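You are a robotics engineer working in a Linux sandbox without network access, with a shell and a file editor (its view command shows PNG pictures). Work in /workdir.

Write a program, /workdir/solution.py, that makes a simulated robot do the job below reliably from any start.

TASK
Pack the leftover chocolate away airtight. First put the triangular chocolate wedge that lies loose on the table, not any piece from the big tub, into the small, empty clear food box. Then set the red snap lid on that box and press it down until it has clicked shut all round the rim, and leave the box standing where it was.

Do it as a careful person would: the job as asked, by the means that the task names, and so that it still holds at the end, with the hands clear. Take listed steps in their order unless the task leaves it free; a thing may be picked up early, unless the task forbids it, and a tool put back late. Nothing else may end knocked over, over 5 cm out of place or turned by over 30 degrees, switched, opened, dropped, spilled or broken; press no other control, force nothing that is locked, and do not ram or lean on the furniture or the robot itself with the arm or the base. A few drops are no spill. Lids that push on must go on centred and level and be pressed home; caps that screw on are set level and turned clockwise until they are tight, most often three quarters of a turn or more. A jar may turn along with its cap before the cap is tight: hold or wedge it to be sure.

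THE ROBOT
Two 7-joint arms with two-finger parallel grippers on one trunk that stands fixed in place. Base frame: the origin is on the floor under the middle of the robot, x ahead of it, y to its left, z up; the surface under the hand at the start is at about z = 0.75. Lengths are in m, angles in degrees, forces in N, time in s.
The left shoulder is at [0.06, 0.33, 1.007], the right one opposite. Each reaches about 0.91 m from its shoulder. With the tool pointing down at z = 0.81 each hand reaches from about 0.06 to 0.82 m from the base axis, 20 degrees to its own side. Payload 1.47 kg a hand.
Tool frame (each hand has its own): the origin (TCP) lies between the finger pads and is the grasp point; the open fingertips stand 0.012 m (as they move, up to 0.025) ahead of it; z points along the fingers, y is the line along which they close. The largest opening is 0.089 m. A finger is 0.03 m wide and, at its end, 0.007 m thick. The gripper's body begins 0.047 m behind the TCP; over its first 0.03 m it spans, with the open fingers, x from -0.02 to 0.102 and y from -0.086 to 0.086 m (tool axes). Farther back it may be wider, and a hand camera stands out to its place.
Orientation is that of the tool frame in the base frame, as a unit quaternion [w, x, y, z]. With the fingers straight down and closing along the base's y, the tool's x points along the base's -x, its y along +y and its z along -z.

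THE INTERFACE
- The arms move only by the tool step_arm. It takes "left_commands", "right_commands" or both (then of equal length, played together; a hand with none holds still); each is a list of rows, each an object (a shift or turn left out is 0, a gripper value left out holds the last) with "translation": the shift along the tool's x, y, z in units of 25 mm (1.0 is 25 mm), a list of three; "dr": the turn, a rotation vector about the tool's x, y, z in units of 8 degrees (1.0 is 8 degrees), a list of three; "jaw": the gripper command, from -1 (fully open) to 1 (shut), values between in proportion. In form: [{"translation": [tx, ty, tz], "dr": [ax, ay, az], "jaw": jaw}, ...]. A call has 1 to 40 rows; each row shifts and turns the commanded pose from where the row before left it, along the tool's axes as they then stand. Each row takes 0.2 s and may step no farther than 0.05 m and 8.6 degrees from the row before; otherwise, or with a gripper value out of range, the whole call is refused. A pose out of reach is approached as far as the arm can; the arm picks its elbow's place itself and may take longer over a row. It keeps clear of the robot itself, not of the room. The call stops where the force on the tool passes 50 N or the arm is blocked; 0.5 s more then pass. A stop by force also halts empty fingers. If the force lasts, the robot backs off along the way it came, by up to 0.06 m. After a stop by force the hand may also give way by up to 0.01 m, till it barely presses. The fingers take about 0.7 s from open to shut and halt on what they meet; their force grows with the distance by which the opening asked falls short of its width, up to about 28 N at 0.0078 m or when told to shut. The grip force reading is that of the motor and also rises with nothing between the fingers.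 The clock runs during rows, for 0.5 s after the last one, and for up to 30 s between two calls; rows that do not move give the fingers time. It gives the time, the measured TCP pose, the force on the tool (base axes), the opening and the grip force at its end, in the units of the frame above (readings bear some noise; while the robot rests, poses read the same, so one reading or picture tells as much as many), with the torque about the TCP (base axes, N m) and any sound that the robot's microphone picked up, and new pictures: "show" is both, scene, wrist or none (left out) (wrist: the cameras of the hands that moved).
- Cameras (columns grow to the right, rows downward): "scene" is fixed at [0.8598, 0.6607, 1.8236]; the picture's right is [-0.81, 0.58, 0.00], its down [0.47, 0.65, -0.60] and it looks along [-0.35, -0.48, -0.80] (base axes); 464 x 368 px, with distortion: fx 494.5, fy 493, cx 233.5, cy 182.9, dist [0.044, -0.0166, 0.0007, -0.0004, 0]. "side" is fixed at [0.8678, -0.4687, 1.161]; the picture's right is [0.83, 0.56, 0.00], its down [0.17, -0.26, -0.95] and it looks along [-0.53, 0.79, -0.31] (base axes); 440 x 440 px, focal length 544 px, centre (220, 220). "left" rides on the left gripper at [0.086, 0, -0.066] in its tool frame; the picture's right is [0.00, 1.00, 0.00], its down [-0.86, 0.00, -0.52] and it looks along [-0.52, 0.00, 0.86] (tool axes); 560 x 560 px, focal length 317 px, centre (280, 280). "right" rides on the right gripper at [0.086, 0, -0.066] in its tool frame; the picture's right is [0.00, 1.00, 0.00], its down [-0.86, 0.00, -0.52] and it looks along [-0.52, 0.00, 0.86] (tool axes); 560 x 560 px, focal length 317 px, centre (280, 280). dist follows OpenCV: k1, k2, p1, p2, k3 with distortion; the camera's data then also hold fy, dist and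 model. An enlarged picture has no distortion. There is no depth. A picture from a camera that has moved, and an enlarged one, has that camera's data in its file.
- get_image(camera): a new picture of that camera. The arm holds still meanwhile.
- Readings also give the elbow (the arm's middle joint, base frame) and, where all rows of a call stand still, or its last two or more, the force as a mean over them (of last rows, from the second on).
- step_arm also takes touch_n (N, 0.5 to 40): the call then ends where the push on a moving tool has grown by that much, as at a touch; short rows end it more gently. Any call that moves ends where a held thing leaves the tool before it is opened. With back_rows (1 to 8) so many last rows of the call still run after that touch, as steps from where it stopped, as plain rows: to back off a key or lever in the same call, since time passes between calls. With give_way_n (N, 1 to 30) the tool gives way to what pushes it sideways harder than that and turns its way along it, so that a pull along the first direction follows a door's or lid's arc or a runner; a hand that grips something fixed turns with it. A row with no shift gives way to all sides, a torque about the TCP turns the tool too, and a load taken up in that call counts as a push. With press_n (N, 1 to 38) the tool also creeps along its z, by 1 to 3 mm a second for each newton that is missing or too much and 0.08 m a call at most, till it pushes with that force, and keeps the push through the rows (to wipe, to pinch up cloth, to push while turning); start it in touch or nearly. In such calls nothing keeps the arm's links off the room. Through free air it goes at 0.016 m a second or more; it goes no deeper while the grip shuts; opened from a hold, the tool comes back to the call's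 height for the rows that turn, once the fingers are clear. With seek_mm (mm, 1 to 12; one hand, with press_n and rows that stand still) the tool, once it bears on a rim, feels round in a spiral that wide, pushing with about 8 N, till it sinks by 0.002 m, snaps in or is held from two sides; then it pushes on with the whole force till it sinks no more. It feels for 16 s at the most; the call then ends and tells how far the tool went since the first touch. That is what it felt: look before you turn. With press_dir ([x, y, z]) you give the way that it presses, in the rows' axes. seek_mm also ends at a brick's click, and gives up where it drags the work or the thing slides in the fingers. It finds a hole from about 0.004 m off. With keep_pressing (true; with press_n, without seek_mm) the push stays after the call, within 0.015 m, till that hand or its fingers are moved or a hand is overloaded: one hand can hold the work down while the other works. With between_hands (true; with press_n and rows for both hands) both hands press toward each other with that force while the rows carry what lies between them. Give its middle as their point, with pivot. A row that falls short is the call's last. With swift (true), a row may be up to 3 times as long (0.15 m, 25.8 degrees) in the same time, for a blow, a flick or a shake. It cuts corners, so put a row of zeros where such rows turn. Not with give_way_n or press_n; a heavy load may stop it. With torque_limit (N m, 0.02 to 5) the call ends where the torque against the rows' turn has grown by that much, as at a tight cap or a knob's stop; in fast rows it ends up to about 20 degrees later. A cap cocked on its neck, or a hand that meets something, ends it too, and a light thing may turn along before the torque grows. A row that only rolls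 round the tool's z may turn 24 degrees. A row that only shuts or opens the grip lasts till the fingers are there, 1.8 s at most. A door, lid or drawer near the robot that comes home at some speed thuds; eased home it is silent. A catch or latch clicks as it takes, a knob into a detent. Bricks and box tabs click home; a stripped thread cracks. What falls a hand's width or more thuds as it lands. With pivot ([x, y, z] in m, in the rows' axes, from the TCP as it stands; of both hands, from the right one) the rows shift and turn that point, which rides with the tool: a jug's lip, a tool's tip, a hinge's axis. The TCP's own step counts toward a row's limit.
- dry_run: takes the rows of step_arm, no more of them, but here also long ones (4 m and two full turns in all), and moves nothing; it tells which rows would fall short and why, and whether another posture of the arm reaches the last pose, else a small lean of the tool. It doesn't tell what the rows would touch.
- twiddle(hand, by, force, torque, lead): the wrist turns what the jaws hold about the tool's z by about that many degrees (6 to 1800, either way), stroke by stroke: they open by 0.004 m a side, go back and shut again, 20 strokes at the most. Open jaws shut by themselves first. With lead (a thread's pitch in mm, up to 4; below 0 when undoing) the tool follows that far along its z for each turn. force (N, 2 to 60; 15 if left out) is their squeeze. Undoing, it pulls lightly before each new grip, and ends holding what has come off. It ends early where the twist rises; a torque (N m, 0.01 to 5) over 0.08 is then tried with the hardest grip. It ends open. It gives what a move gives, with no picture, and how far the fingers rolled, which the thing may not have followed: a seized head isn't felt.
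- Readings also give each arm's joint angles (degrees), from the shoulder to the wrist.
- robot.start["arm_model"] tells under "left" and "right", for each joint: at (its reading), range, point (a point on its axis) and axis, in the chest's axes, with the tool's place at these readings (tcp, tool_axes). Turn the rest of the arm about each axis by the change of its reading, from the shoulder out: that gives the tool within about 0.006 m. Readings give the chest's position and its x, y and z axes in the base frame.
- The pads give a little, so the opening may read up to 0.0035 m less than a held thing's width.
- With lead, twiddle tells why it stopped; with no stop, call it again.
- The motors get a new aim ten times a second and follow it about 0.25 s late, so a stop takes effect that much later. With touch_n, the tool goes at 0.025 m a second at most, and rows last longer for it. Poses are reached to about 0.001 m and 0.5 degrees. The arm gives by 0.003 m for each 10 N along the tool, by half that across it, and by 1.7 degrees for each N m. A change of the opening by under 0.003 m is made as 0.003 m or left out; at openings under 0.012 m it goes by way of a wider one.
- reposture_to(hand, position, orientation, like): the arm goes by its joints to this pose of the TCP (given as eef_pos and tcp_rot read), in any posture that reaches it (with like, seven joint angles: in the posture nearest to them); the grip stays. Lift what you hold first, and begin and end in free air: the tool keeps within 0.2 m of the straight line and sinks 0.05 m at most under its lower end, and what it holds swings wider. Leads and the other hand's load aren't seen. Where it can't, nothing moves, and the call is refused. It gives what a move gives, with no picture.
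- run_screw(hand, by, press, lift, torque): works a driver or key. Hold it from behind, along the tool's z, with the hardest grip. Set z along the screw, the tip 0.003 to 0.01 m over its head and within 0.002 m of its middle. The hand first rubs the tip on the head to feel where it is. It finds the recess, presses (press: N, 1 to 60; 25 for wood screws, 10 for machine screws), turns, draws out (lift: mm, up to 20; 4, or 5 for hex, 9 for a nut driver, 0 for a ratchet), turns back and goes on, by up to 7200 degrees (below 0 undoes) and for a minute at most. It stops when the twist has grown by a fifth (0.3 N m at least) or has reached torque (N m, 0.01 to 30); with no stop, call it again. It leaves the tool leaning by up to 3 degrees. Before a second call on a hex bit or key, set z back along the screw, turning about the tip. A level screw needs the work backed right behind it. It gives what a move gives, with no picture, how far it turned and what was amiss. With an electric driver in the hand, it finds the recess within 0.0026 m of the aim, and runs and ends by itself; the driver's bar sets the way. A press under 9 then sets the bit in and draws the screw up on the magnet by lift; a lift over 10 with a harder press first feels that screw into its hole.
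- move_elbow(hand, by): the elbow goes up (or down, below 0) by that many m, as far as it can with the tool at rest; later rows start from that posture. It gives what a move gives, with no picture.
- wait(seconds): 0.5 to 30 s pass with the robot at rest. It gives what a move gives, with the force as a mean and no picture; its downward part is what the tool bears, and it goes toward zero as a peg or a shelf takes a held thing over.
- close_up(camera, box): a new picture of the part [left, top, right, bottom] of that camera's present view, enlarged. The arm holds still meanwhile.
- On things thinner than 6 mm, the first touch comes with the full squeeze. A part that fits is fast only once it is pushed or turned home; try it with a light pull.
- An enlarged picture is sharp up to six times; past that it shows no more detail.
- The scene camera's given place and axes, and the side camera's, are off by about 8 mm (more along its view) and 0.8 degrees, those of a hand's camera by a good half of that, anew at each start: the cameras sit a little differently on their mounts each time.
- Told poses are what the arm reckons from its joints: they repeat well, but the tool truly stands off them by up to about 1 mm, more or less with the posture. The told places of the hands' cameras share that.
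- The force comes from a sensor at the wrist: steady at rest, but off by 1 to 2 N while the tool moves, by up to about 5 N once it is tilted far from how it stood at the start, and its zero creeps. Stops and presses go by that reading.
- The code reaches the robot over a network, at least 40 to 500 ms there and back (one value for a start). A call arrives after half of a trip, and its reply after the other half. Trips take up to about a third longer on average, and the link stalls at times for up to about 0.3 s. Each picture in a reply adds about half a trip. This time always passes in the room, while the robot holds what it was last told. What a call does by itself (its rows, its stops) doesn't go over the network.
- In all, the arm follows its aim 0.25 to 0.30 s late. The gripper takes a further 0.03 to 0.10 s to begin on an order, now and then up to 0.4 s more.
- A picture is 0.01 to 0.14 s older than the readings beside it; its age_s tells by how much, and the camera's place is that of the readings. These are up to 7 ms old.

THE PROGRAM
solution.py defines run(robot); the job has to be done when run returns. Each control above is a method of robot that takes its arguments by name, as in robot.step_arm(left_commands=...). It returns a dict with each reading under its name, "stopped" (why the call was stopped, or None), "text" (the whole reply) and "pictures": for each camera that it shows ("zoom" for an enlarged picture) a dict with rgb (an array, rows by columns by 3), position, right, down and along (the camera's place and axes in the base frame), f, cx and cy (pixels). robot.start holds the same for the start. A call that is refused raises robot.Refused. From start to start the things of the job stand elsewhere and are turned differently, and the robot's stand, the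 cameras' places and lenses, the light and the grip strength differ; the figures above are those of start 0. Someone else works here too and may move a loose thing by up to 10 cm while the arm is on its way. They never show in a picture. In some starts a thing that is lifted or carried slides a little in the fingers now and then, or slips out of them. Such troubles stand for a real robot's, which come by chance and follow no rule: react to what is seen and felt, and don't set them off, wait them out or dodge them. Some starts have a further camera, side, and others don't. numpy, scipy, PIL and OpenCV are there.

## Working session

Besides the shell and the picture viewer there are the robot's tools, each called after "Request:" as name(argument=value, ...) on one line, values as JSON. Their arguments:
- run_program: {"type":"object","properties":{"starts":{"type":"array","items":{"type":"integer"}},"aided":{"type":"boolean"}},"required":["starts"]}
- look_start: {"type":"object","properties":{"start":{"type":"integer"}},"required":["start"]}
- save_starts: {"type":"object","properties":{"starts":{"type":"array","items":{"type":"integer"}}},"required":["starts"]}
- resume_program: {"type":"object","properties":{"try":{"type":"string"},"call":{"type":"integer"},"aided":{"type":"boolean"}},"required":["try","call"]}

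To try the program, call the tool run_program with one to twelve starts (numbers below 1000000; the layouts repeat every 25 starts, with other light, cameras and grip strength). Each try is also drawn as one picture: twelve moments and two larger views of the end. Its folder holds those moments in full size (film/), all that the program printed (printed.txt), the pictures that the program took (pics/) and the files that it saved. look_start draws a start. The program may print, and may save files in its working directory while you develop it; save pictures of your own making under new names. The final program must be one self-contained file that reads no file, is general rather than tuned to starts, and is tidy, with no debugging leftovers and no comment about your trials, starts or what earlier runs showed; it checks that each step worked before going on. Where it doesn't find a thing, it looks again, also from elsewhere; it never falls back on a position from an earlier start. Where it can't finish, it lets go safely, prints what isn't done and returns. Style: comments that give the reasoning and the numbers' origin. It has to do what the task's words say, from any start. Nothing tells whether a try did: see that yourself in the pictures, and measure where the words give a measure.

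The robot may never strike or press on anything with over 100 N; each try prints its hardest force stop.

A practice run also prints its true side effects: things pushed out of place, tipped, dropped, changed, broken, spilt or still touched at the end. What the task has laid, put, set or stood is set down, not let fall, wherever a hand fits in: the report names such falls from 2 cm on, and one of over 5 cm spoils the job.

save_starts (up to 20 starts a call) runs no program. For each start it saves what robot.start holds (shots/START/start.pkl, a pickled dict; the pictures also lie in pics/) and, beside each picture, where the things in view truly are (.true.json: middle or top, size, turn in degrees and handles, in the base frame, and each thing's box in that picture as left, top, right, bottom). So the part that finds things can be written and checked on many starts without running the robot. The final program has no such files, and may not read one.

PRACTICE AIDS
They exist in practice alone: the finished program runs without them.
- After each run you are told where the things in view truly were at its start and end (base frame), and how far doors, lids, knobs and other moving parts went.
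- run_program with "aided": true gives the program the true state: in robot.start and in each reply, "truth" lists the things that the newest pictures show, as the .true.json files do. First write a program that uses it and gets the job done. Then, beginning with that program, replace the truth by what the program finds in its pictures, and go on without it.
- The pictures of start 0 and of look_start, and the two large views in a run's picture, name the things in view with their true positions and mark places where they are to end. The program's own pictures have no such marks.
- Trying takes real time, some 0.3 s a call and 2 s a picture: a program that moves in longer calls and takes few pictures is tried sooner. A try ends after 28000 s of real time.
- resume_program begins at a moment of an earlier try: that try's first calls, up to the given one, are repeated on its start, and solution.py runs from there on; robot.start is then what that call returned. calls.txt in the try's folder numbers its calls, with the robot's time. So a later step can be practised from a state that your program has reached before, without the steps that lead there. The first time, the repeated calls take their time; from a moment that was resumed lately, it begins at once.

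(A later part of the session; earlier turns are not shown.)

```bash
cd /workdir && cat src/3_hand.py src/4_plan.py
```

```text
# ------------------------------------------------------------------------------------------ moving

CLEAR = TABLE + 0.13      # with the TCP this high, the fingertips pass 0.04 over the closed box
STILL = {"translation": [0, 0, 0]}

Load = namedtuple("Load", "thing pose width")   # what a hand holds, where in the tool frame, how wide


class Arm:
    """One arm's geometry, to tell beforehand whether a pose is within easy reach."""

    def __init__(self, start, side):
        model = start["arm_model"][side]
        chest = frame(start["chest position"], np.transpose(start["chest axes"]))
        axes = np.array(model["axis"]) @ chest[:3, :3].T
        self.axes, self.points = axes / norm(axes, axis=1, keepdims=True), carried(chest, model["point"])
        self.rest, self.limits = np.radians(model["at"]), np.radians(model["range"])
        self.tool = chest @ frame(model["tcp"], Rotation.from_matrix(np.transpose(model["tool_axes"])).as_matrix())
        self.shoulder = self.points[0]

    def azimuth(self, point):
        return bearing(point - self.shoulder)

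    def attitude(self, pose):
        """The tool's tilt from straight down (a rotation vector) and its yaw.

        The last joint cannot pass the place where the camera faces the shoulder, so the yaw is counted
        from there: between two such yaws the wrist always turns the permitted way round."""
        axis = np.cross([0, 0, -1], pose[:3, 2])
        tilt = axis / max(norm(axis), 1e-9) * (180 - slant(pose))
        yaw, azimuth = bearing((turn(*-tilt) @ pose @ DOWN)[:3, 0]), self.azimuth(pose[:3, 3])
        return np.r_[tilt, azimuth + (yaw - azimuth) % 360]

    def forward(self, joints):
        """The tool's pose and the joints' points and axes at these joint angles."""
        moved, points, axes = np.eye(4), [], []
        rotations = Rotation.from_rotvec(self.axes * (joints - self.rest)[:, None]).as_matrix()
        for point, axis, rotation in zip(self.points, self.axes, rotations):
            points.append(carried(moved, point))
            axes.append(moved[:3, :3] @ axis)
            moved = moved @ frame(point - rotation @ point, rotation)
        return moved @ self.tool, np.array(points), np.array(axes)

    def posture(self, pose):
        """Joint angles for the pose with the elbow up, or None if the elbow would be within 20 degrees
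        of straight or the last joint within 20 degrees of its stop."""
        sense, azimuth = np.sign(self.axes[0, 2]), self.azimuth(pose[:3, 3])
        roll = self.attitude(pose)[3] - azimuth - 180
        joints = np.radians([sense * azimuth, 23, 0, 110, 0, 86, -sense * roll])
        for _ in range(30):
            tool, points, axes = self.forward(joints)
            # Damped least squares; a radian counts as 0.3 m, and the upper arm is kept untwisted.
            error = np.r_[pose[:3, 3] - tool[:3, 3], 0.3 * np.radians(turn_of(pose @ inv(tool))), -0.02 * joints[2]]
            slope = np.vstack([np.cross(axes, tool[:3, 3] - points).T, 0.3 * axes.T, 0.02 * np.eye(7)[2]])
            step = np.linalg.solve(slope.T @ slope + 1e-4 * np.eye(7), slope.T @ error)
            joints = np.clip(joints + step / max(1, np.abs(step).max() / 0.3), *self.limits.T)
            if np.abs(step).max() < 0.002:
                break
        joints = np.degrees(joints)
        easy = norm(error[:6]) < 0.001 and joints[3] > 20 and abs(joints[6]) < 155 and abs(roll) < 155
        return joints if easy else None

    def reaches(self, *poses):
        return all(self.posture(pose) is not None for pose in poses)


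def at_height(pose, z):
    return shift(z=z - pose[2, 3]) @ pose


def row(before, after):
    """The row of step_arm from one pose to the next: its units are 25 mm and 8 degrees."""
    step = inv(before) @ after
    return {"translation": (step[:3, 3] / 0.025).tolist(), "dr": (turn_of(step) / 8).tolist()}


class Hand:
    """One hand with its arm and camera."""

    def __init__(self, robot, side):
        self.robot, self.side, self.arm, self.eye = robot, side, Arm(robot.start, side), Eye()
        self.load, self.clicks, self.unwound = None, 0, False
        # It waits out at its own side, clear of the other arm's work.
        self.home = shift(0.35, np.copysign(0.5, self.arm.shoulder[1]), TABLE + 0.3) @ turn(z=180) @ DOWN
        self.note(robot.start)

    def note(self, reply):
        """Take over the readings of a reply."""
        w, x, y, z = reply[f"{self.side}_tcp_rot"]
        self.pose = frame(reply[f"{self.side}_eef_pos"], Rotation.from_quat([x, y, z, w]).as_matrix())
        self.opening = reply[f"{self.side}_gripper_width"]
        self.clicks += "snap" in str(reply.get("heard"))
        return reply

    def play(self, rows, **options):
        """Run rows, 40 to a call.  Tells why they were stopped, if they were."""
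        stopped = None
        for first in range(0, len(rows), 40):
            commands = {f"{self.side}_commands": rows[first:first + 40]}
            stopped = self.note(self.robot.step_arm(**commands, **options))["stopped"]
            if stopped:
                break
        if self.load and (self.opening < self.load.width / 2 or "left the tool" in str(stopped)):
            load, self.load = self.load, None
            raise Slip(load.thing, self.pose @ load.pose)
        return stopped

    def rows_to(self, goal, stride, twist):
        """Rows along a straight line; what the hand holds turns about its own middle."""
        pivot = shift(*self.load.pose[:3, 3]) if self.load else np.eye(4)
        first, last = (np.r_[(pose @ pivot)[:3, 3], self.arm.attitude(pose)] for pose in (self.pose, goal))
        change = last - first
        count = int(max(norm(change[:3]) / stride, (norm(change[3:6]) + abs(change[6])) / twist)) + 1
        poses = [shift(*way[:3]) @ turn(*way[3:6]) @ turn(z=way[6]) @ DOWN @ inv(pivot)
                 for way in np.linspace(first, last, count + 1)]
        return [row(*pair) for pair in zip(poses, poses[1:])]

    def move(self, goal, stride=None):
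        """Go straight to the goal through free air, gently if loaded."""
        usual, twist = (0.015, 5) if self.load else (0.035, 7.5)
        for _ in range(2):
            stopped = self.play(self.rows_to(goal, stride or usual, twist) + [STILL])
            if stopped:
                raise Setback(f"the {self.side} hand was stopped: {stopped}")
            if norm((inv(goal) @ self.pose)[:3, 3]) < 0.003 and norm(turn_of(inv(goal) @ self.pose)) < 1.5:
                return
        # Its posture has drifted against a limit; the next empty journey sets it anew.
        self.unwound = False
        raise Setback(f"the {self.side} hand fell short")

    def rise(self):
        if self.pose[2, 3] < CLEAR - 0.005:
            self.move(at_height(self.pose, CLEAR), 0.012)

    def travel(self, goal):
        """Take the empty hand to the goal, over all that stands on the table."""
        self.rise()
        if not self.unwound:
            self.unwind()
        self.move(at_height(goal, max(goal[2, 3], CLEAR)))
        if goal[2, 3] < CLEAR - 0.002 and self.feel(goal, 0.004):
            raise Setback(f"the {self.side} hand met something on its way down")

    def unwind(self):
        """Go home by the joints, to the posture from which all planned poses are reached."""
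        x, y, z, w = Rotation.from_matrix(self.home[:3, :3]).as_quat().tolist()
        self.unwound = True
        if self.pose[2, 3] < self.home[2, 3] - 0.1:
            self.move(shift(*(self.pose[:3, 3] + self.home[:3, 3]) / 2) @ frame([0, 0, 0], self.pose[:3, :3]))
        try:
            self.note(self.robot.reposture_to(hand=self.side, position=self.home[:3, 3].tolist(),
                                              orientation=[w, x, y, z], like=self.arm.posture(self.home).tolist()))
        except self.robot.Refused:
            self.move(self.home)

    def park(self):
        if not self.unwound or norm(self.pose - self.home) > 0.02:
            self.travel(self.home)

    def feel(self, goal, stride=0.002, twist=0.5):
        """Creep to the goal till the hand meets 2 N.  Tells whether it met something."""
        for _ in range(4):
            before = self.pose
            if not self.play(self.rows_to(goal, stride, twist), touch_n=2):
                return False
            # The moving sensor errs by as much: only a second stop in the same place is a touch.
            if norm((inv(before) @ self.pose)[:3, 3]) < 0.001:
                break
        return True

    def grip(self, *openings):
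        """Bring the fingers to these openings in turn, with a short rest at each."""
        jaws = np.clip(1 - 2 * np.array(openings) / FULL_OPENING, -1, 1).tolist()
        self.play([step for jaw in jaws for step in ({"jaw": jaw}, STILL)])

    def viewpoint(self, target, distance, spin=180, lean=0):
        """A pose that frames the target from that distance, or None.

        With spin 180 the camera is on the hand's outer side; with lean 0 it looks straight down.  Where
        that is out of reach, the whole view is tipped back toward the shoulder."""
        for back in (0, 10, 20, 30, 40):
            pose = (shift(*target) @ turn(z=self.arm.azimuth(target)) @ turn(y=-back) @ turn(z=spin) @ turn(y=-lean)
                    @ shift(z=distance) @ DOWN @ turn(y=GAZE) @ shift(*-CAMERA[:3, 3]))
            if pose[2, 3] > CLEAR and self.arm.reaches(pose):
                return pose
        return None

    def look(self, target=None, radius=0.0):
        """A picture; enlarged to show `radius` round the target, if one is given."""
        if target is None:
            picture = self.robot.get_image(camera=self.side)["pictures"][self.side]
        else:
            lens = self.robot.start["pictures"][self.side]
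            local, size = carried(inv(self.pose @ CAMERA), target), np.array(lens["rgb"].shape[1::-1])
            half = min(lens["f"] * radius / local[2], size.min() / 2)
            middle = np.clip([lens["cx"], lens["cy"]] + lens["f"] * local[:2] / local[2], half, size - half)
            box = np.r_[middle - half, middle + half].astype(int).tolist()
            picture = self.robot.close_up(camera=self.side, box=box)["pictures"]["zoom"]
        return View(self.eye, picture, self.pose, self.opening)


# ---------------------------------------------------------------------------------------- planning

CARRY = TABLE + RIM + 0.014   # things are carried with their foot just over the rim: a slip is a short fall
BOX_FLOOR = 0.004             # top of the box's floor
BOX_ROOM = np.array([(0.0715, 0.035), (0.0753, 0.0401)])   # half sizes within the box, at floor and rim
SEATED = 0.042                # height of the lid's foot when it lies loose on the box
SPARE = 0.012                 # so much the fingers open to let the wedge go

# The tool's pose in the thing's frame, the opening to approach with, the width when held, and a cost.
Grip = namedtuple("Grip", "pose opening width cost")
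# `spot` is where the thing is to lie; `relay` tells that this is only a stop on its way to the box.
Plan = namedtuple("Plan", "hand grip spot relay")


def wedge_grips(place):
    """Between a flank and the opposite corner or, if it stands on a flank, by its faces.

    Tilting the tool about the closing line gains up to 0.06 m of reach."""
    ways = [(np.r_[0, 0, WEDGE_THICKNESS / 2], np.r_[0, 0, 1], WEDGE_THICKNESS)]
    for outward, distance, far in wedge_sides():
        width = distance - far @ outward
        ways.append((np.r_[far + outward * width / 2, WEDGE_THICKNESS / 2], np.r_[outward, 0], width))
    for (middle, axis, width), half_turn, tilt in itertools.product(ways, (90, -90), (0, 8, 16, 22)):
        across = place[:3, :3] @ axis
        if abs(across[2]) < 0.3:
            tool = shift(*carried(place, middle)) @ turn(z=bearing(across) + half_turn) @ DOWN @ turn(y=tilt)
            # The pads' lower part, 0.01 from their tips, bears on the wedge; the tips stay 4 mm up.
            tool = tool @ shift(z=0.01 - fingertip(width))
            lowest = carried(tool, finger_corners(width)[0])[:, 2].min()
            foot = carried(place, WEDGE.parts[0])[:, 2].min()
            yield Grip(inv(place) @ shift(z=foot + 0.004 - lowest) @ tool, width + 0.02, width, tilt / 8)


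def lid_grips(place):
    """The lid is wider than the jaws open, so they pinch its 12 mm wide border on a long side, with the
    inner finger standing on the panel.  Off the middle only for reach, best toward the camera."""
    for side, half_turn, (slide, cost) in itertools.product((1, -1), (0, 180), ((0, 0), (0.03, 0.5), (-0.03, 1.5))):
        tool = shift(0, side * (LID_SIZE[1] - 0.007), PANEL + fingertip(0.028)) @ turn(z=half_turn) @ DOWN
        yield Grip(tool @ shift(x=slide), 0.028, 0.012, cost)


def finger_points(opening):
    """Points on the fingers' edges, close enough together to test them against other things."""
    return np.vstack([np.linspace(part[:4], part[4:], 4).reshape(-1, 3) for part in finger_corners(opening)])


def wedge_spot(box, tool, held, width, angle):
    """Where the wedge lies in the box if the closing line is `angle` off the box's length and wedge and
    fingers are centred between the walls; and the gap that is then left to the walls."""
    level = turn(z=angle - bearing(tool[:3, 1])) @ frame([0, 0, 0], tool[:3, :3])
    corners = carried(level @ held, WEDGE.parts[0])
    points = np.vstack([corners, carried(level, finger_points(width + SPARE))])
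    lift = BOX_FLOOR - corners[:, 2].min()
    points = points[points[:, 2] + lift < RIM + 0.002]
    walls = BOX_ROOM[0] + (BOX_ROOM[1] - BOX_ROOM[0]) * (points[:, 2:] + lift) / RIM
    ahead, behind = (walls - points[:, :2]).min(0), (walls + points[:, :2]).min(0)
    return box @ shift(*(ahead - behind) / 2, lift) @ level @ held, (ahead + behind).min() / 2


def spots(thing, box, tool, held, width):
    """The poses in which the thing may end in or on the box, each with a cost."""
    if thing is LID:
        return [(box @ shift(z=SEATED) @ turn(z=half_turn), 0) for half_turn in (0, 180)]
    options = [wedge_spot(box, tool, held, width, half_turn + angle)
               for half_turn, angle in itertools.product((0, 180), (0, 10, -10, 20, -20))]
    # A gap of 8 mm is ample; each millimetre less costs as much as 4 degrees of tilt.
    return [(spot, max(0.008 - gap, 0) * 500) for spot, gap in options if gap > 0.002]


def lifted(thing, place):
    """The thing's pose straight over `place`, at the height at which it is carried."""
    return shift(z=CARRY - carried(place, np.vstack(thing.parts))[:, 2].min()) @ place


def standoff(hand, spot, held):
    """A tool pose beside the box from which the camera sees the box past the lid's pinched side, or None.

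    Rolling the lid as well opens the same view with less reach."""
    side = np.sign(inv(held)[1, 3])
    for distance, roll in ((0.055, 0), (0.04, 0), (0.035, 12), (0.028, 22)):
        tool = lifted(LID, spot @ shift(y=-side * distance) @ turn(x=-side * roll)) @ inv(held)
        if hand.arm.reaches(tool):
            return tool
    return None


def strain(hand, tool):
    """A cost for poses near the end of the arm's reach or of the wrist's turn."""
    roll = hand.arm.attitude(tool)[3] - hand.arm.azimuth(tool[:3, 3]) - 180
    return max(norm(tool[:2, 3] - hand.arm.shoulder[:2]) - 0.62, 0) * 10 + max(abs(roll) - 110, 0) / 40


def best_spot(hand, thing, tool, held, options):
    """The cheapest of the options that the hand reaches from the pose `tool`, and its cost, or None."""
    def cost(option):
        """Half a turn of the wrist costs as much as 8 degrees of tilt."""
        end = option[0] @ inv(held)
        return option[1] + strain(hand, end) + abs(hand.arm.attitude(end)[3] - hand.arm.attitude(tool)[3]) / 180

    for spot, extra in sorted(options, key=cost):
        if (hand.arm.reaches(lifted(thing, spot) @ inv(held), spot @ inv(held))
                and (thing is WEDGE or standoff(hand, spot, held) is not None)):
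            return spot, cost((spot, extra))
    return None


def plan_move(hands, thing, places, failures, goal=None):
    """The best way for one hand to bring the thing to the box (or to `goal`), or None.

    Grips that failed before count against themselves, so that another is tried next."""
    place, best, least = places[thing], None, np.inf
    grips = wedge_grips(place) if thing is WEDGE else lid_grips(place)
    for grip, hand in itertools.product(sorted(grips, key=lambda grip: grip.cost), hands):
        tool, held = place @ grip.pose, inv(grip.pose)
        fingers = carried(tool, finger_points(grip.opening))
        gap = min(gap_to(other, places[other], fingers) for other in (BOX, LID) if other is not thing)
        cost = (grip.cost + strain(hand, tool) + max(0.01 - gap, 0) * 500
                + sum(2 for failed in failures if norm(failed - tool) < 0.02))
        if cost >= least or gap < 0.003 or not hand.arm.reaches(at_height(tool, CLEAR), tool):
            continue
        options = [(goal, 0)] if goal is not None else spots(thing, places[BOX], tool, held, grip.width)
        found = best_spot(hand, thing, tool, held, options)
        if found and cost + found[1] < least:
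            best, least = Plan(hand, grip, found[0], goal is not None), cost + found[1]
    return best


def plan_relay(givers, takers, thing, places, failures):
    """Where no hand reaches both the thing and the box, one hand lays the thing nearer for the other.

    The stop lies on the line between the two, since the table is known to be there."""
    way = places[BOX][:2, 3] - places[thing][:2, 3]
    for share in (0.4, 0.5, 0.3, 0.6, 0.2, 0.7):
        stop = shift(*share * way) @ places[thing]
        points = carried(stop, np.vstack(thing.parts))
        if (all(gap_to(other, places[other], points) > 0.02 for other in (BOX, LID) if other is not thing)
                and plan_move(takers, thing, {**places, thing: stop}, [])):
            plan = plan_move(givers, thing, places, failures, stop)
            if plan:
                return plan
    return None
```

```bash
cd /workdir && cat src/5_job.py; cat dev/debug.py dev/ld.py
```

```text
# ----------------------------------------------------------------------------------------- the job

ATTEMPTS = 20
ROAM = 0.13   # someone may move a thing by 0.1 m, and a dropped thing slides a little
# Points of the table to look down on: (hand, x, y, spin).  The first two see all that the hands reach,
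# the others see it again from elsewhere.
STATIONS = ((0, 0.58, 0.33, 180), (1, 0.58, -0.12, 180), (1, 0.62, 0.08, 150), (0, 0.62, 0.12, 210),
            (0, 0.55, 0.55, 150), (1, 0.5, -0.35, 210), (0, 0.45, 0.2, 120), (1, 0.42, 0.0, 240))


def top_of(thing, place):
    return carried(place, [0, 0, thing.top])


class Job:
    def __init__(self, robot):
        self.hands = [Hand(robot, side) for side in ("left", "right")]
        self.hand = self.hands[0]
        self.places = {}       # where each thing was last seen
        self.failures = []     # tool poses at which a grip failed
        self.source = None     # where the thing in the hand was taken from
        self.fallen = False    # whether the wedge may lie other than on its face
        self.packed = self.shut = False

    def use(self, hand):
        """One hand works at a time."""
        for other in self.hands:
            if other is not hand:
                other.park()
        self.hand = hand

    # ---- finding things

    def view_of(self, target, distance, spin=180, lean=0, radius=0.0):
        """A picture of the target, or None if the working hand cannot look at it so."""
        pose = self.hand.viewpoint(target, distance, spin, lean)
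        if pose is None:
            return None
        self.hand.travel(pose)
        return self.hand.look(target if radius else None, radius)

    def find(self, view, thing, middle, radius):
        """Search a picture for the thing on the table; the lid may also lie on the box."""
        floors = (TABLE, TABLE + SEATED) if thing is LID and self.packed else (TABLE,)
        for floor in floors:
            sighting = locate(view, thing, middle, radius, floor, self.fallen)
            if sighting:
                return sighting
        return None

    def survey(self, *things):
        """Look over the table till all these things have a known place."""
        for index, x, y, spin in STATIONS:
            missing = [thing for thing in things if thing not in self.places]
            if not missing:
                return
            self.use(self.hands[index])
            view = self.view_of(np.array([x, y, TABLE]), 0.45, spin)
            for thing in missing if view else []:
                sighting = self.find(view, thing, (x, y), 0.3)
                # A thing that is partly hidden or cut off may be fitted the wrong way round.
                if sighting and sighting.seen > 0.85:
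                    self.places[thing] = sighting.pose
        for thing in things:
            if thing not in self.places:
                raise Setback(f"the {thing.name} is nowhere to be seen")

    def inspect(self, thing):
        """Look at the thing from close by, and follow it if it has been moved."""
        for distance, spin in ((0.28, 180), (0.33, 150), (0.33, 210)):
            target = top_of(thing, self.places[thing])
            view = self.view_of(target, distance, spin)
            sighting = view and self.find(view, thing, target, ROAM)
            if sighting:
                self.places[thing] = sighting.pose
                if sighting.seen > 0.85:
                    return view, sighting
        del self.places[thing]
        raise Setback(f"the {thing.name} is not where it was seen")

    def confirm(self, view, thing, tolerance):
        """Refine the thing's place in a close picture; it must still be where it was."""
        sighting = fit([view], thing, self.places[thing], FREE if thing is LID else STANDING)
        moved = norm(carried(sighting.pose, thing.parts[0]) - carried(self.places[thing], thing.parts[0]), axis=1).max()
        if not convincing(sighting, 0.3) or moved > tolerance:
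            raise Setback(f"the {thing.name} has moved")
        self.places[thing] = sighting.pose

    def calibrate(self):
        """Find the working camera's true place: only with that do views of the box from three sides agree."""
        eye = self.hand.eye
        view, sighting = self.inspect(BOX)
        views = [view]
        for spin, lean in ((110, 20), (250, 20)):
            eye.mount = sighting.mount
            view = self.view_of(top_of(BOX, sighting.pose), 0.24, spin, lean, 0.115)
            if view:
                views.append(view)
                sighting = fit(views, BOX, sighting.pose, STANDING, 0.011)
                if not convincing(sighting):
                    break
        if len(views) < 2 or not convincing(sighting):
            eye.mount = np.eye(4)
            raise Setback("the views of the box do not agree")
        eye.mount, eye.doubt, self.places[BOX] = sighting.mount, CALIBRATED, sighting.pose

    # ---- taking and leaving

    def plan(self, thing, hands):
        return (plan_move(hands, thing, self.places, self.failures)
                or plan_relay(hands, self.hands, thing, self.places, self.failures))

    def take(self, thing):
        """Pick the thing up and lift it to the carrying height.  Returns the plan for it."""
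        self.survey(BOX, LID, thing)
        plan = self.plan(thing, self.hands)
        if not plan:
            self.places.clear()
            raise Setback(f"no hand can bring the {thing.name} to the box")
        hand = plan.hand
        self.use(hand)
        if hand.eye.doubt is MOUNTED:
            self.calibrate()
        self.inspect(thing)
        plan = self.plan(thing, [hand])
        if not plan:
            raise Setback(f"the {thing.name} is out of the {hand.side} hand's reach")
        grip = plan.grip
        hand.grip(grip.opening)
        hand.travel(shift(z=0.045) @ self.places[thing] @ grip.pose)
        self.confirm(hand.look(), thing, 0.008)

        tool = self.places[thing] @ grip.pose
        self.failures.append(tool)
        if thing is WEDGE:
            hand.feel(tool)
        elif not hand.feel(shift(z=0.007) @ tool, 0.004):
            hand.feel(shift(z=-0.003) @ tool, 0.001)
        # On the lid, a finger that missed the panel stands 3.7 mm higher, on the border.
        if not -0.0025 < hand.pose[2, 3] - tool[2, 3] < (0.008 if thing is WEDGE else 0.0025):
            raise Setback(f"the fingers did not get down round the {thing.name}")
        self.confirm(hand.look(), thing, 0.005)
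        # Shut in one go, the fingers would flick the light lid's shallow border out from between them.
        hand.grip(*np.linspace(grip.opening, grip.width + 0.001, 5)[1:], 0)
        if abs(hand.opening - grip.width) > (0.008 if thing is WEDGE else 0.004):
            hand.grip(grip.opening)
            raise Setback(f"the grip on the {thing.name} is wrong")
        self.source = self.places[thing]
        hand.load = Load(thing, inv(hand.pose) @ self.source, hand.opening)
        hand.move(lifted(thing, self.source) @ inv(hand.load.pose), 0.008)
        self.failures.pop()
        return plan

    def look_past_load(self):
        """A picture that tells how the load now sits in the fingers, with the load masked out."""
        hand = self.hand
        view, (thing, held, width) = hand.look(), hand.load
        for reach in (0.005, 0.012):
            sighting = fit([view], thing, hand.pose @ held, FREE, reach)
            if convincing(sighting, 0.3):
                hand.load = Load(thing, inv(hand.pose) @ sighting.pose, width)
                view.hide(thing.parts, sighting.pose, 0.002)
                return view
        raise Setback(f"the {thing.name} has shifted too far in the fingers")

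    def aim(self, spot):
        """Carry the load up to the box and see both in one picture.  Returns where the load is to go."""
        hand, thing = self.hand, self.hand.load.thing
        for _ in range(4):
            held = hand.load.pose
            tool = lifted(thing, spot) @ inv(held) if thing is WEDGE else standoff(hand, spot, held)
            if tool is None:
                break
            hand.move(tool)
            view = self.look_past_load()
            sighting = fit([view], BOX, self.places[BOX], STANDING)
            if not convincing(sighting, 0.25):
                sighting = locate(view, BOX, self.places[BOX][:2, 3], ROAM, seen=0.25)
            if not sighting:
                break
            moved, self.places[BOX] = apart(sighting.pose, self.places[BOX]), sighting.pose
            _, held, width = hand.load
            found = best_spot(hand, thing, hand.pose, held, spots(thing, sighting.pose, hand.pose, held, width))
            if not found:
                break
            spot = found[0]
            if moved < 0.008:
                return spot
        del self.places[BOX]
        raise Setback("the box is no longer in sight or in reach")

    def let_go(self):
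        """Open the fingers just enough, after easing off the touch, and draw them out upward."""
        hand, (thing, held, width) = self.hand, self.hand.load
        hand.move(shift(z=0.0007) @ hand.pose)
        self.places[thing], hand.load = hand.pose @ held, None
        hand.grip(width + SPARE)
        hand.move(shift(z=0.01) @ hand.pose, 0.003)
        hand.rise()

    def set_down(self, place):
        """Lay the load on the table."""
        hand, (thing, held, _) = self.hand, self.hand.load
        hand.move(at_height(hand.pose, max(hand.pose[2, 3], (lifted(thing, place) @ inv(held))[2, 3])), 0.008)
        hand.move(lifted(thing, place) @ inv(held))
        hand.feel(shift(z=-0.006) @ place @ inv(held))
        self.let_go()

    # ---- the three steps

    def pack_wedge(self):
        if self.source is not None and self.check_wedge():
            return
        plan = self.take(WEDGE)
        if plan.relay:
            return self.set_down(plan.spot)
        hand, spot = self.hand, plan.spot
        for _ in range(3):
            spot = self.aim(spot)
            held = hand.load.pose
            hand.move(lifted(WEDGE, spot) @ inv(held))
            hand.feel(shift(z=-0.005) @ spot @ inv(held))
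            # It meets the floor early if it has slid down the pads, by 0.019 at the most; stopped
            # higher than that, it has met the rim.
            if (hand.pose @ held)[2, 3] - spot[2, 3] < 0.019:
                return self.let_go()
            hand.move(at_height(hand.pose, (lifted(WEDGE, spot) @ inv(held))[2, 3]), 0.008)
        raise Setback("the wedge does not go into the box")

    def check_wedge(self):
        """Look whether the wedge lies in the box."""
        self.survey(BOX)
        view, box = self.inspect(BOX)
        sighting = locate(view, WEDGE, box.pose[:2, 3], 0.07, TABLE + BOX_FLOOR, fallen=True)
        self.packed = bool(sighting) and all(np.abs((inv(box.pose) @ sighting.pose)[:2, 3]) < BOX_ROOM[0])
        return self.packed

    def lay_lid(self):
        plan = self.take(LID)
        if plan.relay:
            return self.set_down(plan.spot)
        hand, spot = self.hand, plan.spot
        for _ in range(5):
            spot = self.aim(spot)
            self.hook_on(spot)
            self.look_past_load()
            if seated(hand.pose @ hand.load.pose):
                self.let_go()
                return self.inspect(LID)
            hand.move(at_height(hand.pose, (lifted(LID, spot) @ inv(hand.load.pose))[2, 3]), 0.005)
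        raise Setback("the lid does not go onto the box")

    def hook_on(self, spot):
        """Lay the lid on as one does by hand: hook the pinched side over the rim, pull it home, which
        squares the light box up with it, then let the far side down.  This allows for 2 mm of error."""
        hand, held = self.hand, self.hand.load.pose
        side = np.sign(inv(held)[1, 3])
        hinge = shift(0, side * RIM_SIZE[1], SKIRT_FOOT)

        def tool(outward, height, roll):
            return spot @ shift(0, side * outward, height) @ hinge @ turn(x=-side * roll) @ inv(hinge) @ inv(held)

        # Seated, the skirt overlaps the rim by 9 mm; 6 mm higher it hooks by 3 mm.
        hand.move(tool(0.002, CARRY - TABLE - SEATED, 7))
        for pose in (tool(0.002, 0.012, 7), tool(0.002, 0.006, 7), tool(-0.0012, 0.006, 7), tool(-0.001, 0.005, 0),
                     tool(-0.0006, -0.002, 0)):
            if hand.feel(pose, 0.002 if pose[2, 3] < hand.pose[2, 3] - 0.015 else 0.0012, 1):
                break

    def press_lid(self):
        """Press the middle of the panel with the shut fingers, then each end, where the tabs are."""
        clicks = sum(hand.clicks for hand in self.hands)
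        for along, force in ((0, 18), (0.045, 14), (-0.045, 14)):
            self.press(along, force)
        self.shut = sum(hand.clicks for hand in self.hands) > clicks
        self.inspect(LID)

    def press(self, along, force):
        point = carried(self.places[LID], [along, 0, PANEL])
        for back, hand in itertools.product((0, 12, 24), sorted(self.hands, key=lambda hand: hand is not self.hand)):
            tool = (shift(*point) @ turn(z=hand.arm.azimuth(point)) @ turn(y=-back) @ turn(z=180) @ DOWN
                    @ shift(z=-fingertip(0)))
            if hand.arm.reaches(at_height(tool, CLEAR), tool):
                break
        else:
            raise Setback("no hand reaches the lid")
        self.use(hand)
        hand.grip(0)
        hand.travel(shift(z=0.035) @ tool)
        self.confirm(hand.look(), LID, 0.01)
        if hand.feel(shift(z=0.006) @ tool, 0.004) or not hand.feel(shift(z=-0.005) @ tool, 0.001):
            raise Setback("the lid is not under the fingers")
        hand.play([STILL] * 8, press_n=force, press_dir=(-tool[2, :3]).tolist())
        hand.play([row(tool, shift(z=0.005) @ tool)] * 5)

    def recover(self):
        """After a setback: lay down what is still held, and get clear."""
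        if self.hand.load:
            self.set_down(self.source)
        self.hand.rise()

    def work(self):
        for _ in range(ATTEMPTS):
            try:
                self.recover()
                if not self.packed:
                    self.pack_wedge()
                elif LID not in self.places or not seated(self.places[LID]):
                    self.lay_lid()
                else:
                    self.press_lid()
            except Setback as setback:
                print(f"Setback: {setback}.")
                if isinstance(setback, Slip):
                    self.places[setback.thing], self.fallen = at_height(setback.pose, TABLE), True
            if self.shut:
                break


def seated(lid):
    """Whether the lid is down round the rim: with its skirt on the rim it would lie 9 mm higher."""
    heights = carried(lid, rounded_loop(*LID_SIZE, 0))[:, 2] - TABLE - SEATED
    return np.abs(heights).max() < 0.004


def run(robot):
    job = Job(robot)
    job.work()
    job.hand.park()
    print("Done." if job.shut else "Not done.")


# ======================================================================= development only
import pickle, sys, traceback
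_D = dict(truth={}, n=0, t=0, depth=0, verbose=VERBOSE)
_NAME = {BOX: 'food box', LID: 'lid', WEDGE: 'chocolate wedge'}
_log = open('log.txt', 'w')
def _say(*a, loud=False):
    print(*a, file=_log, flush=True)
    if loud or _D['verbose']: print(*a)
def _see(reply):
    tr = reply.get('truth') or []
    for t in (tr if isinstance(tr, list) else tr.get('things', [])):
        if t['name'] not in _NAME.values(): continue
        old = _D['truth'].get(t['name'])
        if old and norm(np.subtract(old['centre'], t['centre'])) > 0.012 and t['name'] not in _D.get('held', ()) and not (t['centre'][2] > old['centre'][2] + 0.05):
            _say(f"   TRUTH t={_D['t']} {t['name']} {old['centre']} {old['yaw']} -> {t['centre']} {t['yaw']} tilt {t['tilt']}", loud=True)
        _D['truth'][t['name']] = t
    if tr and not any(h.opening < 0.07 and h.pose[2, 3] < 0.83 for h in _D.get('hands', ())): _D['held'] = set()
    for h in _D.get('hands', ()):
        if h.load: _D.setdefault('held', set()).add(_NAME[h.load.thing])
    _D['t'] = reply.get('t', _D['t']); _D['reply'] = reply
    if reply.get('heard'): _say(f"   heard t={_D['t']} {reply['heard']}", loud='snap' not in str(reply['heard']))
    return reply
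class _Spy:
    def __init__(self, robot): self.r = robot; self.start = _see(robot.start); self.Refused = robot.Refused
    def __getattr__(self, name): return lambda **k: _see(getattr(self.r, name)(**k))
_init = Job.__init__
def init(self, robot):
    _init(self, robot); _D['hands'] = self.hands
Job.__init__ = init
_look = Hand.look
def look(self, *a):
    v = _look(self, *a); _D['n'] += 1; v.n = _D['n']
    pic = list(_D['reply']['pictures'].values())[0]
    pickle.dump(dict(pic=pic, tool=self.pose, opening=self.opening, mount=self.eye.mount, doubt=self.eye.doubt, gain=self.eye.gain,
                     truth=dict(_D['truth']), load=self.load and (self.load.thing.name, self.load.pose)), open(f'v{v.n:02d}.pkl', 'wb'))
    return v
Hand.look = look
def _err(thing, s):
    o = f"{thing.name} seen {s.seen:.2f} sup {s.support:.2f} col {s.colour:.2f} at {np.round(s.pose[:3, 3], 4)} yaw {bearing(s.pose[:3, 0]):.1f} tilt {slant(s.pose):.1f}"
    t = _D['truth'].get(_NAME[thing])
    if t:
        c = carried(s.pose, {BOX: [0, 0, 0.0305], LID: [0, 0, 0.0183], WEDGE: [0.0073, 0.003, 0.0113]}[thing])
        o += f" err {np.round(1000 * (c - t['centre']), 1)} {(bearing(s.pose[:3, 0]) - t['yaw'] + 90) % 180 - 90:.1f} truetilt {t['tilt']}"
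    return o
def _draw(view, thing, s):
    f = f'o{view.n:02d}.png'
    im = getattr(view, 'im', None)
    if im is None:
        im = view.im = (255 * (np.clip(view.rgb, 0, 255)[..., ::-1] / 255) ** 0.8).astype(np.uint8).copy(); im[view.free == 0] //= 2
    if s:
        rel = inv(view.told @ s.mount) @ s.pose
        for q in view.pixels(carried(rel, outline(thing.parts, lambda p: view.pixels(carried(rel, p)), 0.003)[0])):
            cv2.circle(im, tuple(np.round(q).astype(int).tolist()), 1, (0, 255, 0) if convincing(s, 0.25) else (255, 0, 255), -1)
    cv2.imwrite(f.replace('png', 'jpg'), im)
_fit, _locate = fit, locate
def fit(views, thing, *a, **k):
    s = _fit(views, thing, *a, **k)
    if not _D['depth']:
        _say(f" v{views[-1].n} {sys._getframe(1).f_code.co_name[:9]}", _err(thing, s), f"mount {np.round(1000 * s.mount[:3, 3], 1)} {np.round(turn_of(s.mount), 2)}" if len(views) > 1 else '')
        _draw(views[-1], thing, s)
    return s
def locate(view, thing, *a, **k):
    _D['depth'] += 1
    s = _locate(view, thing, *a, **k)
    _D['depth'] -= 1
    _say(f" v{view.n} locate", _err(thing, s) if s else thing.name + ' NONE'); _draw(view, thing, s)
    return s
_feel = Hand.feel
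def feel(self, goal, *a, **k):
    r = _feel(self, goal, *a, **k)
    _say(f"  feel {r} t={_D['t']} z {self.pose[2, 3]:.4f} short {1000 * (self.pose[2, 3] - goal[2, 3]):.1f} F {_D['reply'][self.side + '_wrist_force']} w {self.opening}")
    return r
Hand.feel = feel
_Setback_init = Setback.__init__
def _si(self, *a):
    _Setback_init(self, *a); _say(f"  SETBACK t={_D['t']} after v{_D['n']}", *a, loud=True)
Setback.__init__ = _si
for _name in ('take', 'let_go', 'press', 'set_down'):
    def _wrap(f, name):
        def g(self, *a, **k):
            _say(f"{name} t={_D['t']} {self.hand.side}", *[getattr(x, 'name', x) for x in a if not isinstance(x, np.ndarray)]); return f(self, *a, **k)
        return g
    setattr(Job, _name, _wrap(getattr(Job, _name), _name))
_run = run
def run(robot):
    global print
    _p = print
    print = lambda *a, **k: None if str(a[0]).startswith('Setback') else _p(*a, **k)
    try: _run(_Spy(robot))
    except Exception: _p(traceback.format_exc()[-600:])
    _say(f"end t={_D['t']} pictures {_D['n']}", loud=True)
_play = Hand.play
def play(self, rows, **k):
    cmd = getattr(self, '_cmd', None); before = self.pose
    if cmd is None: cmd = self.pose
    for r in rows: cmd = cmd @ shift(*np.multiply(r.get('translation', [0, 0, 0]), 0.025)) @ turn(*np.multiply(r.get('dr', [0, 0, 0]), 8))
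    self._cmd = None
    r = _play(self, rows, **k)
    if not r and 'press_n' not in k: self._cmd = cmd
    _say(f"     mv {len(rows)} d {np.round(1000 * (self.pose - before)[:3, 3], 1)} off {np.round(1000 * (self.pose - cmd)[:3, 3], 1)} {np.round(turn_of(self.pose @ inv(cmd)), 2)} {'STOP' if r else ''} at {np.round(self.pose[:3, 3], 4)} w {self.opening} t {_D['t']}") if not _D['verbose'] else 0
    return r
Hand.play = play
_unwind = Hand.unwind
def unwind(self):
    _unwind(self); self._cmd = self.home
Hand.unwind = unwind
import sys,glob,pickle,time,json
exec(''.join(open(f).read() for f in sorted(glob.glob('/workdir/src/[1-5]_*.py'))))
np.set_printoptions(precision=4,suppress=True)
def load(f):
    d=pickle.load(open(f,'rb')); eye=Eye(); eye.mount,eye.gain=d['mount'],d['gain']; eye.doubt=MOUNTED if d['doubt'][0]>0.001 else CALIBRATED
    return View(eye,d['pic'],d['tool'],d['opening']),d
def show(v): return (255*(np.clip(v.rgb,0,255)[...,::-1]/255)**0.6).astype(np.uint8).copy()
def draw(view,thing,pose,im,col=(0,255,0),mount=None):
    rel=inv(view.camera if mount is None else view.told@mount)@pose
    P,N=outline(thing.parts,lambda part:view.pixels(carried(rel,part)),0.003)
    for q in view.pixels(carried(rel,P)): cv2.circle(im,tuple(np.round(q).astype(int).tolist()),1,col,-1)
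```

```bash
cd /workdir && ls runs | tail -20; ls runs/030_start9 | head -20; grep -n -v "^     mv" runs/030_start9/log.txt | head -90
```

```text
026_start7
027_start0
027_start1
027_start2
027_start3
027_start4
027_start5
027_start6
027_start8
028_start4
029_start14
029_start7
030_start0
030_start1
030_start3
030_start4
030_start5
030_start6
030_start8
030_start9
calls.txt
film
film.png
log.txt
o01.jpg
o02.jpg
o03.jpg
o04.jpg
o05.jpg
o06.jpg
o07.jpg
o08.jpg
o09.jpg
o10.jpg
o11.jpg
o12.jpg
o13.jpg
o14.jpg
o15.jpg
o16.jpg
1:take t=0.0 left wedge
4: v1 locate box seen 1.00 sup 1.00 col 1.00 at [0.6072 0.1586 0.75  ] yaw 91.1 tilt 0.0 err [-1.8 -2.4  0.5] 0.1 truetilt 0
5: v1 locate lid NONE
6: v1 locate wedge seen 1.00 sup 1.00 col 0.92 at [0.5443 0.3415 0.75  ] yaw -146.1 tilt 0.0 err [-1.1 -4.1  0.3] -0.1 truetilt 0
9: v2 locate lid seen 1.00 sup 1.00 col 1.00 at [ 0.6583 -0.1595  0.7504] yaw 89.8 tilt 1.8 err [ 7.7 -0.5  0.7] -0.2 truetilt 0
12: v3 locate box seen 1.00 sup 0.95 col 1.00 at [0.6068 0.1579 0.75  ] yaw 91.0 tilt 0.0 err [-2.2 -3.1  0.5] 0.0 truetilt 0
14: v4 calibrate box seen 1.00 sup 0.95 col 0.94 at [0.6093 0.1609 0.75  ] yaw 91.0 tilt 0.0 err [ 0.3 -0.1  0.5] 0.0 truetilt 0 mount [-3.  -0.3 -4. ] [ 0.19 -0.25 -0.03]
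16: v5 calibrate box seen 1.00 sup 0.95 col 0.94 at [0.6092 0.1608 0.75  ] yaw 91.0 tilt 0.0 err [ 0.2 -0.2  0.5] -0.0 truetilt 0 mount [-3.  -0.8 -4.1] [ 0.11 -0.24  0.05]
18: v6 locate wedge seen 1.00 sup 1.00 col 0.86 at [0.5456 0.346  0.75  ] yaw -146.0 tilt 0.0 err [0.2 0.4 0.3] 0.0 truetilt 0
22:  feel False t=47.5 z 0.8203 short 0.0 F [-0.2, -0.4, -0.1] w 0.0781
23: v7 confirm wedge seen 1.00 sup 1.00 col 0.95 at [0.5453 0.3455 0.75  ] yaw -145.8 tilt 0.0 err [-0.1 -0.   0.3] 0.2 truetilt 0 
25:  feel False t=53.3 z 0.7744 short -0.9 F [-0.1, -0.3, 0.2] w 0.0781
26: v8 confirm wedge seen 1.00 sup 1.00 col 0.99 at [0.5451 0.3455 0.75  ] yaw -145.6 tilt 0.0 err [-0.2 -0.1  0.3] 0.4 truetilt 0 
30: v9 look_past wedge seen 0.62 sup 1.00 col 0.96 at [0.6095 0.1706 0.8235] yaw 166.1 tilt 1.3 err [-1.1 -0.4 -1.1] 1.1 truetilt 0 
31: v9 aim box seen 0.65 sup 0.93 col 1.00 at [0.6088 0.1607 0.75  ] yaw 91.1 tilt 0.0 err [-0.2 -0.3  0.5] 0.1 truetilt 0 
35:  feel True t=74.5 z 0.7786 short 3.2 F [-0.7, -0.2, 0.7] w 0.0576
36:let_go t=74.5 left
42: v10 locate box seen 1.00 sup 0.95 col 1.00 at [0.6092 0.1611 0.75  ] yaw 90.9 tilt 0.0 err [0.2 0.1 0.5] -0.1 truetilt 0
43: v10 locate wedge seen 1.00 sup 1.00 col 0.85 at [0.6125 0.1708 0.754 ] yaw 165.9 tilt 0.0 err [ 0.7 -0.4  0.3] -0.1 truetilt 0
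44:take t=83.7 left lid
47: v11 locate box seen 1.00 sup 1.00 col 1.00 at [0.6186 0.1654 0.75  ] yaw 90.7 tilt 0.0 err [9.6 4.4 0.5] -0.3 truetilt 0
49: v12 calibrate box seen 1.00 sup 0.92 col 1.00 at [0.6104 0.1615 0.75  ] yaw 90.7 tilt 0.0 err [1.4 0.5 0.5] -0.3 truetilt 0 mount [-2.2  8.9  0.1] [ 0.39 -0.11 -0.02]
51: v13 calibrate box seen 1.00 sup 0.92 col 0.79 at [0.6103 0.1614 0.75  ] yaw 90.8 tilt 0.0 err [1.3 0.4 0.5] -0.2 truetilt 0 mount [-1.6  9.   0.1] [ 0.37 -0.2  -0.19]
53: v14 locate lid seen 1.00 sup 1.00 col 1.00 at [ 0.6512 -0.1587  0.7511] yaw 89.9 tilt 0.5 err [1.1 0.1 1.4] -0.1 truetilt 0
57:  feel False t=114.6 z 0.8446 short 0.2 F [0.5, 0.2, -0.6] w 0.0275
58: v15 confirm lid seen 0.88 sup 0.96 col 1.00 at [ 0.6512 -0.1587  0.7498] yaw 89.8 tilt 0.1 err [1.2 0.2 0.1] -0.2 truetilt 0 
60:  feel False t=117.7 z 0.8055 short 0.2 F [0.1, 0.1, -0.8] w 0.0275
63:  feel True t=122.0 z 0.7982 short 2.9 F [0.2, 0.1, -0.2] w 0.0275
64: v16 confirm lid seen 0.72 sup 0.94 col 1.00 at [ 0.651  -0.1586  0.7492] yaw 89.8 tilt 0.1 err [ 1.   0.4 -0.5] -0.2 truetilt 0 
68: v17 look_past lid seen 0.54 sup 0.92 col 1.00 at [0.646  0.1631 0.8307] yaw 90.9 tilt 12.2 err [ 1.2  1.  -1.4] -0.1 truetilt 12 
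69: v17 aim box seen 0.35 sup 1.00 col 1.00 at [0.6103 0.1616 0.75  ] yaw 90.9 tilt 0.0 err [1.3 0.6 0.5] -0.1 truetilt 0 
72:  feel False t=138.7 z 0.8538 short 0.4 F [0.6, 0.1, -1.2] w 0.0122
74:  feel False t=140.7 z 0.8478 short 0.4 F [1.2, 0.2, -1.1] w 0.0122
76:  feel False t=142.1 z 0.8472 short -0.2 F [0.4, -0.1, -0.9] w 0.0122
78:  feel False t=144.3 z 0.8455 short -0.9 F [0.6, 0.1, -1.1] w 0.0122
81:  feel False t=147.6 z 0.8405 short 1.1 F [0.1, -0.2, 1.2] w 0.0122
82: v18 look_past lid seen 0.54 sup 0.92 col 0.97 at [0.6121 0.1601 0.7916] yaw 91.2 tilt 0.3 err [ 1.   0.2 -1.1] -0.8 truetilt 0 
83:let_go t=147.6 right
86:   heard t=152.2 snap
90: v19 locate lid NONE
91: v19 locate lid seen 0.92 sup 1.00 col 1.00 at [0.6146 0.1602 0.793 ] yaw 91.5 tilt 0.5 err [1.5 0.1 0.3] -0.5 truetilt 0
92:press t=156.8 right 0 18
97:  feel False t=168.9 z 0.8759 short 0.3 F [-0.6, 0.3, 0.1] w 0.0
98: v20 confirm lid seen 0.87 sup 1.00 col 1.00 at [0.6133 0.1599 0.7921] yaw 91.6 tilt 1.0 err [ 0.  -0.1 -0.6] -0.4 truetilt 0 
100:  feel False t=171.7 z 0.8461 short -0.5 F [-0.4, 0.1, 0.1] w 0.0
103:  feel True t=175.7 z 0.8396 short 4.0 F [-0.6, -0.2, 0.6] w 0.0
106:press t=179.8 left 0.045 14
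111:  feel False t=185.1 z 0.8741 short -0.5 F [-0.5, -0.2, -0.1] w 0.0
112: v21 confirm lid seen 0.71 sup 1.00 col 1.00 at [0.6139 0.1595 0.7918] yaw 91.5 tilt 0.6 err [-0.3  0.5 -0.9] -0.5 truetilt 0 
114:  feel False t=187.8 z 0.8457 short 0.1 F [-0.6, -0.2, 0.2] w 0.0
117:  feel True t=192.1 z 0.8395 short 4.9 F [-0.2, -0.2, 0.1] w 0.0
120:press t=196.2 left -0.045 14
125:  feel False t=201.7 z 0.8740 short -0.3 F [-0.4, 0.0, -0.3] w 0.0
126: v22 confirm lid seen 0.87 sup 1.00 col 1.00 at [0.6147 0.1588 0.7921] yaw 92.1 tilt 0.8 err [-0.5 -0.2 -0.6] 0.1 truetilt 0 
128:  feel False t=204.4 z 0.8456 short 0.3 F [-0.3, -0.1, 0.2] w 0.0
131:  feel True t=208.2 z 0.8396 short 5.3 F [-0.3, -0.4, 0.9] w 0.0
136: v23 locate lid NONE
137: v23 locate lid seen 1.00 sup 1.00 col 1.00 at [0.6155 0.1588 0.7927] yaw 91.8 tilt 0.2 err [ 0.5 -0.2 -0. ] -0.2 truetilt 0
138:press t=215.9 left 0 18
142:  feel False t=220.4 z 0.8761 short 0.8 F [-0.1, 0.0, -0.2] w 0.0
143: v24 confirm lid seen 0.88 sup 1.00 col 1.00 at [0.6155 0.1588 0.792 ] yaw 91.8 tilt 1.0 err [ 0.2 -0.2 -0.7] -0.2 truetilt 0 
145:  feel False t=223.1 z 0.8463 short 0.0 F [-0.4, -0.3, -0.2] w 0.0
148:  feel True t=227.3 z 0.8395 short 4.2 F [-0.7, -0.4, 0.4] w 0.0
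151:press t=231.4 left 0.045 14
156:  feel False t=236.7 z 0.8747 short 0.2 F [-0.3, 0.1, -0.4] w 0.0
157: v25 confirm lid seen 0.73 sup 1.00 col 1.00 at [0.6158 0.1587 0.7919] yaw 92.1 tilt 0.7 err [-0.4  0.7 -0.8] 0.1 truetilt 0 
159:  feel False t=239.4 z 0.8456 short 0.1 F [-0.6, 0.2, -0.4] w 0.0
162:  feel True t=243.5 z 0.8395 short 5.0 F [-0.1, 0.1, 0.4] w 0.0
165:press t=247.6 left -0.045 14
170:  feel False t=253.1 z 0.8747 short 0.3 F [-0.5, 0.3, -0.1] w 0.0
171: v26 confirm lid seen 0.87 sup 1.00 col 1.00 at [0.6168 0.1581 0.7921] yaw 92.2 tilt 0.8 err [-0.4  0.1 -0.6] 0.2 truetilt 0 
173:  feel False t=255.8 z 0.8441 short -1.3 F [-0.3, 0.1, -0.5] w 0.0
176:  feel True t=259.5 z 0.8397 short 5.3 F [0.0, -0.1, 0.2] w 0.0
181: v27 locate lid NONE
182: v27 locate lid seen 1.00 sup 1.00 col 1.00 at [0.618  0.1578 0.7927] yaw 92.3 tilt 0.0 err [ 0.1 -0.2  0. ] 0.3 truetilt 0
183:press t=267.3 left 0 18
187:  feel False t=272.1 z 0.8758 short 0.5 F [-0.6, 0.3, 0.0] w 0.0
188: v28 confirm lid seen 0.87 sup 1.00 col 1.00 at [0.6178 0.1575 0.7921] yaw 92.3 tilt 1.0 err [-0.5 -0.5 -0.6] 0.3 truetilt 0 
190:  feel False t=274.8 z 0.8463 short -0.0 F [-0.6, 0.0, -0.5] w 0.0
193:  feel True t=278.9 z 0.8395 short 4.2 F [-0.6, 0.6, 0.3] w 0.0
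196:press t=283.0 left 0.045 14
201:  feel False t=288.3 z 0.8746 short -0.0 F [-0.6, 0.3, -0.2] w 0.0
202: v29 confirm lid seen 0.73 sup 1.00 col 1.00 at [0.6187 0.1573 0.792 ] yaw 92.2 tilt 0.7 err [-0.5  0.2 -0.7] 0.2 truetilt 0 
204:  feel False t=291.0 z 0.8461 short 0.5 F [-0.3, 0.1, 0.0] w 0.0
207:  feel True t=294.8 z 0.8395 short 4.9 F [-0.5, 0.1, 0.2] w 0.0
210:press t=298.9 left -0.045 14
215:  feel False t=304.4 z 0.8743 short -0.2 F [-0.3, -0.1, -0.3] w 0.0
216: v30 confirm lid seen 0.87 sup 0.99 col 1.00 at [0.6196 0.1571 0.7922] yaw 92.7 tilt 0.8 err [ 0.3  0.1 -0.5] -0.3 truetilt 0 
218:  feel False t=307.1 z 0.8458 short 0.3 F [-0.3, 0.2, 0.0] w 0.0
221:  feel True t=311.0 z 0.8394 short 4.9 F [-0.3, 0.1, 0.6] w 0.0
```

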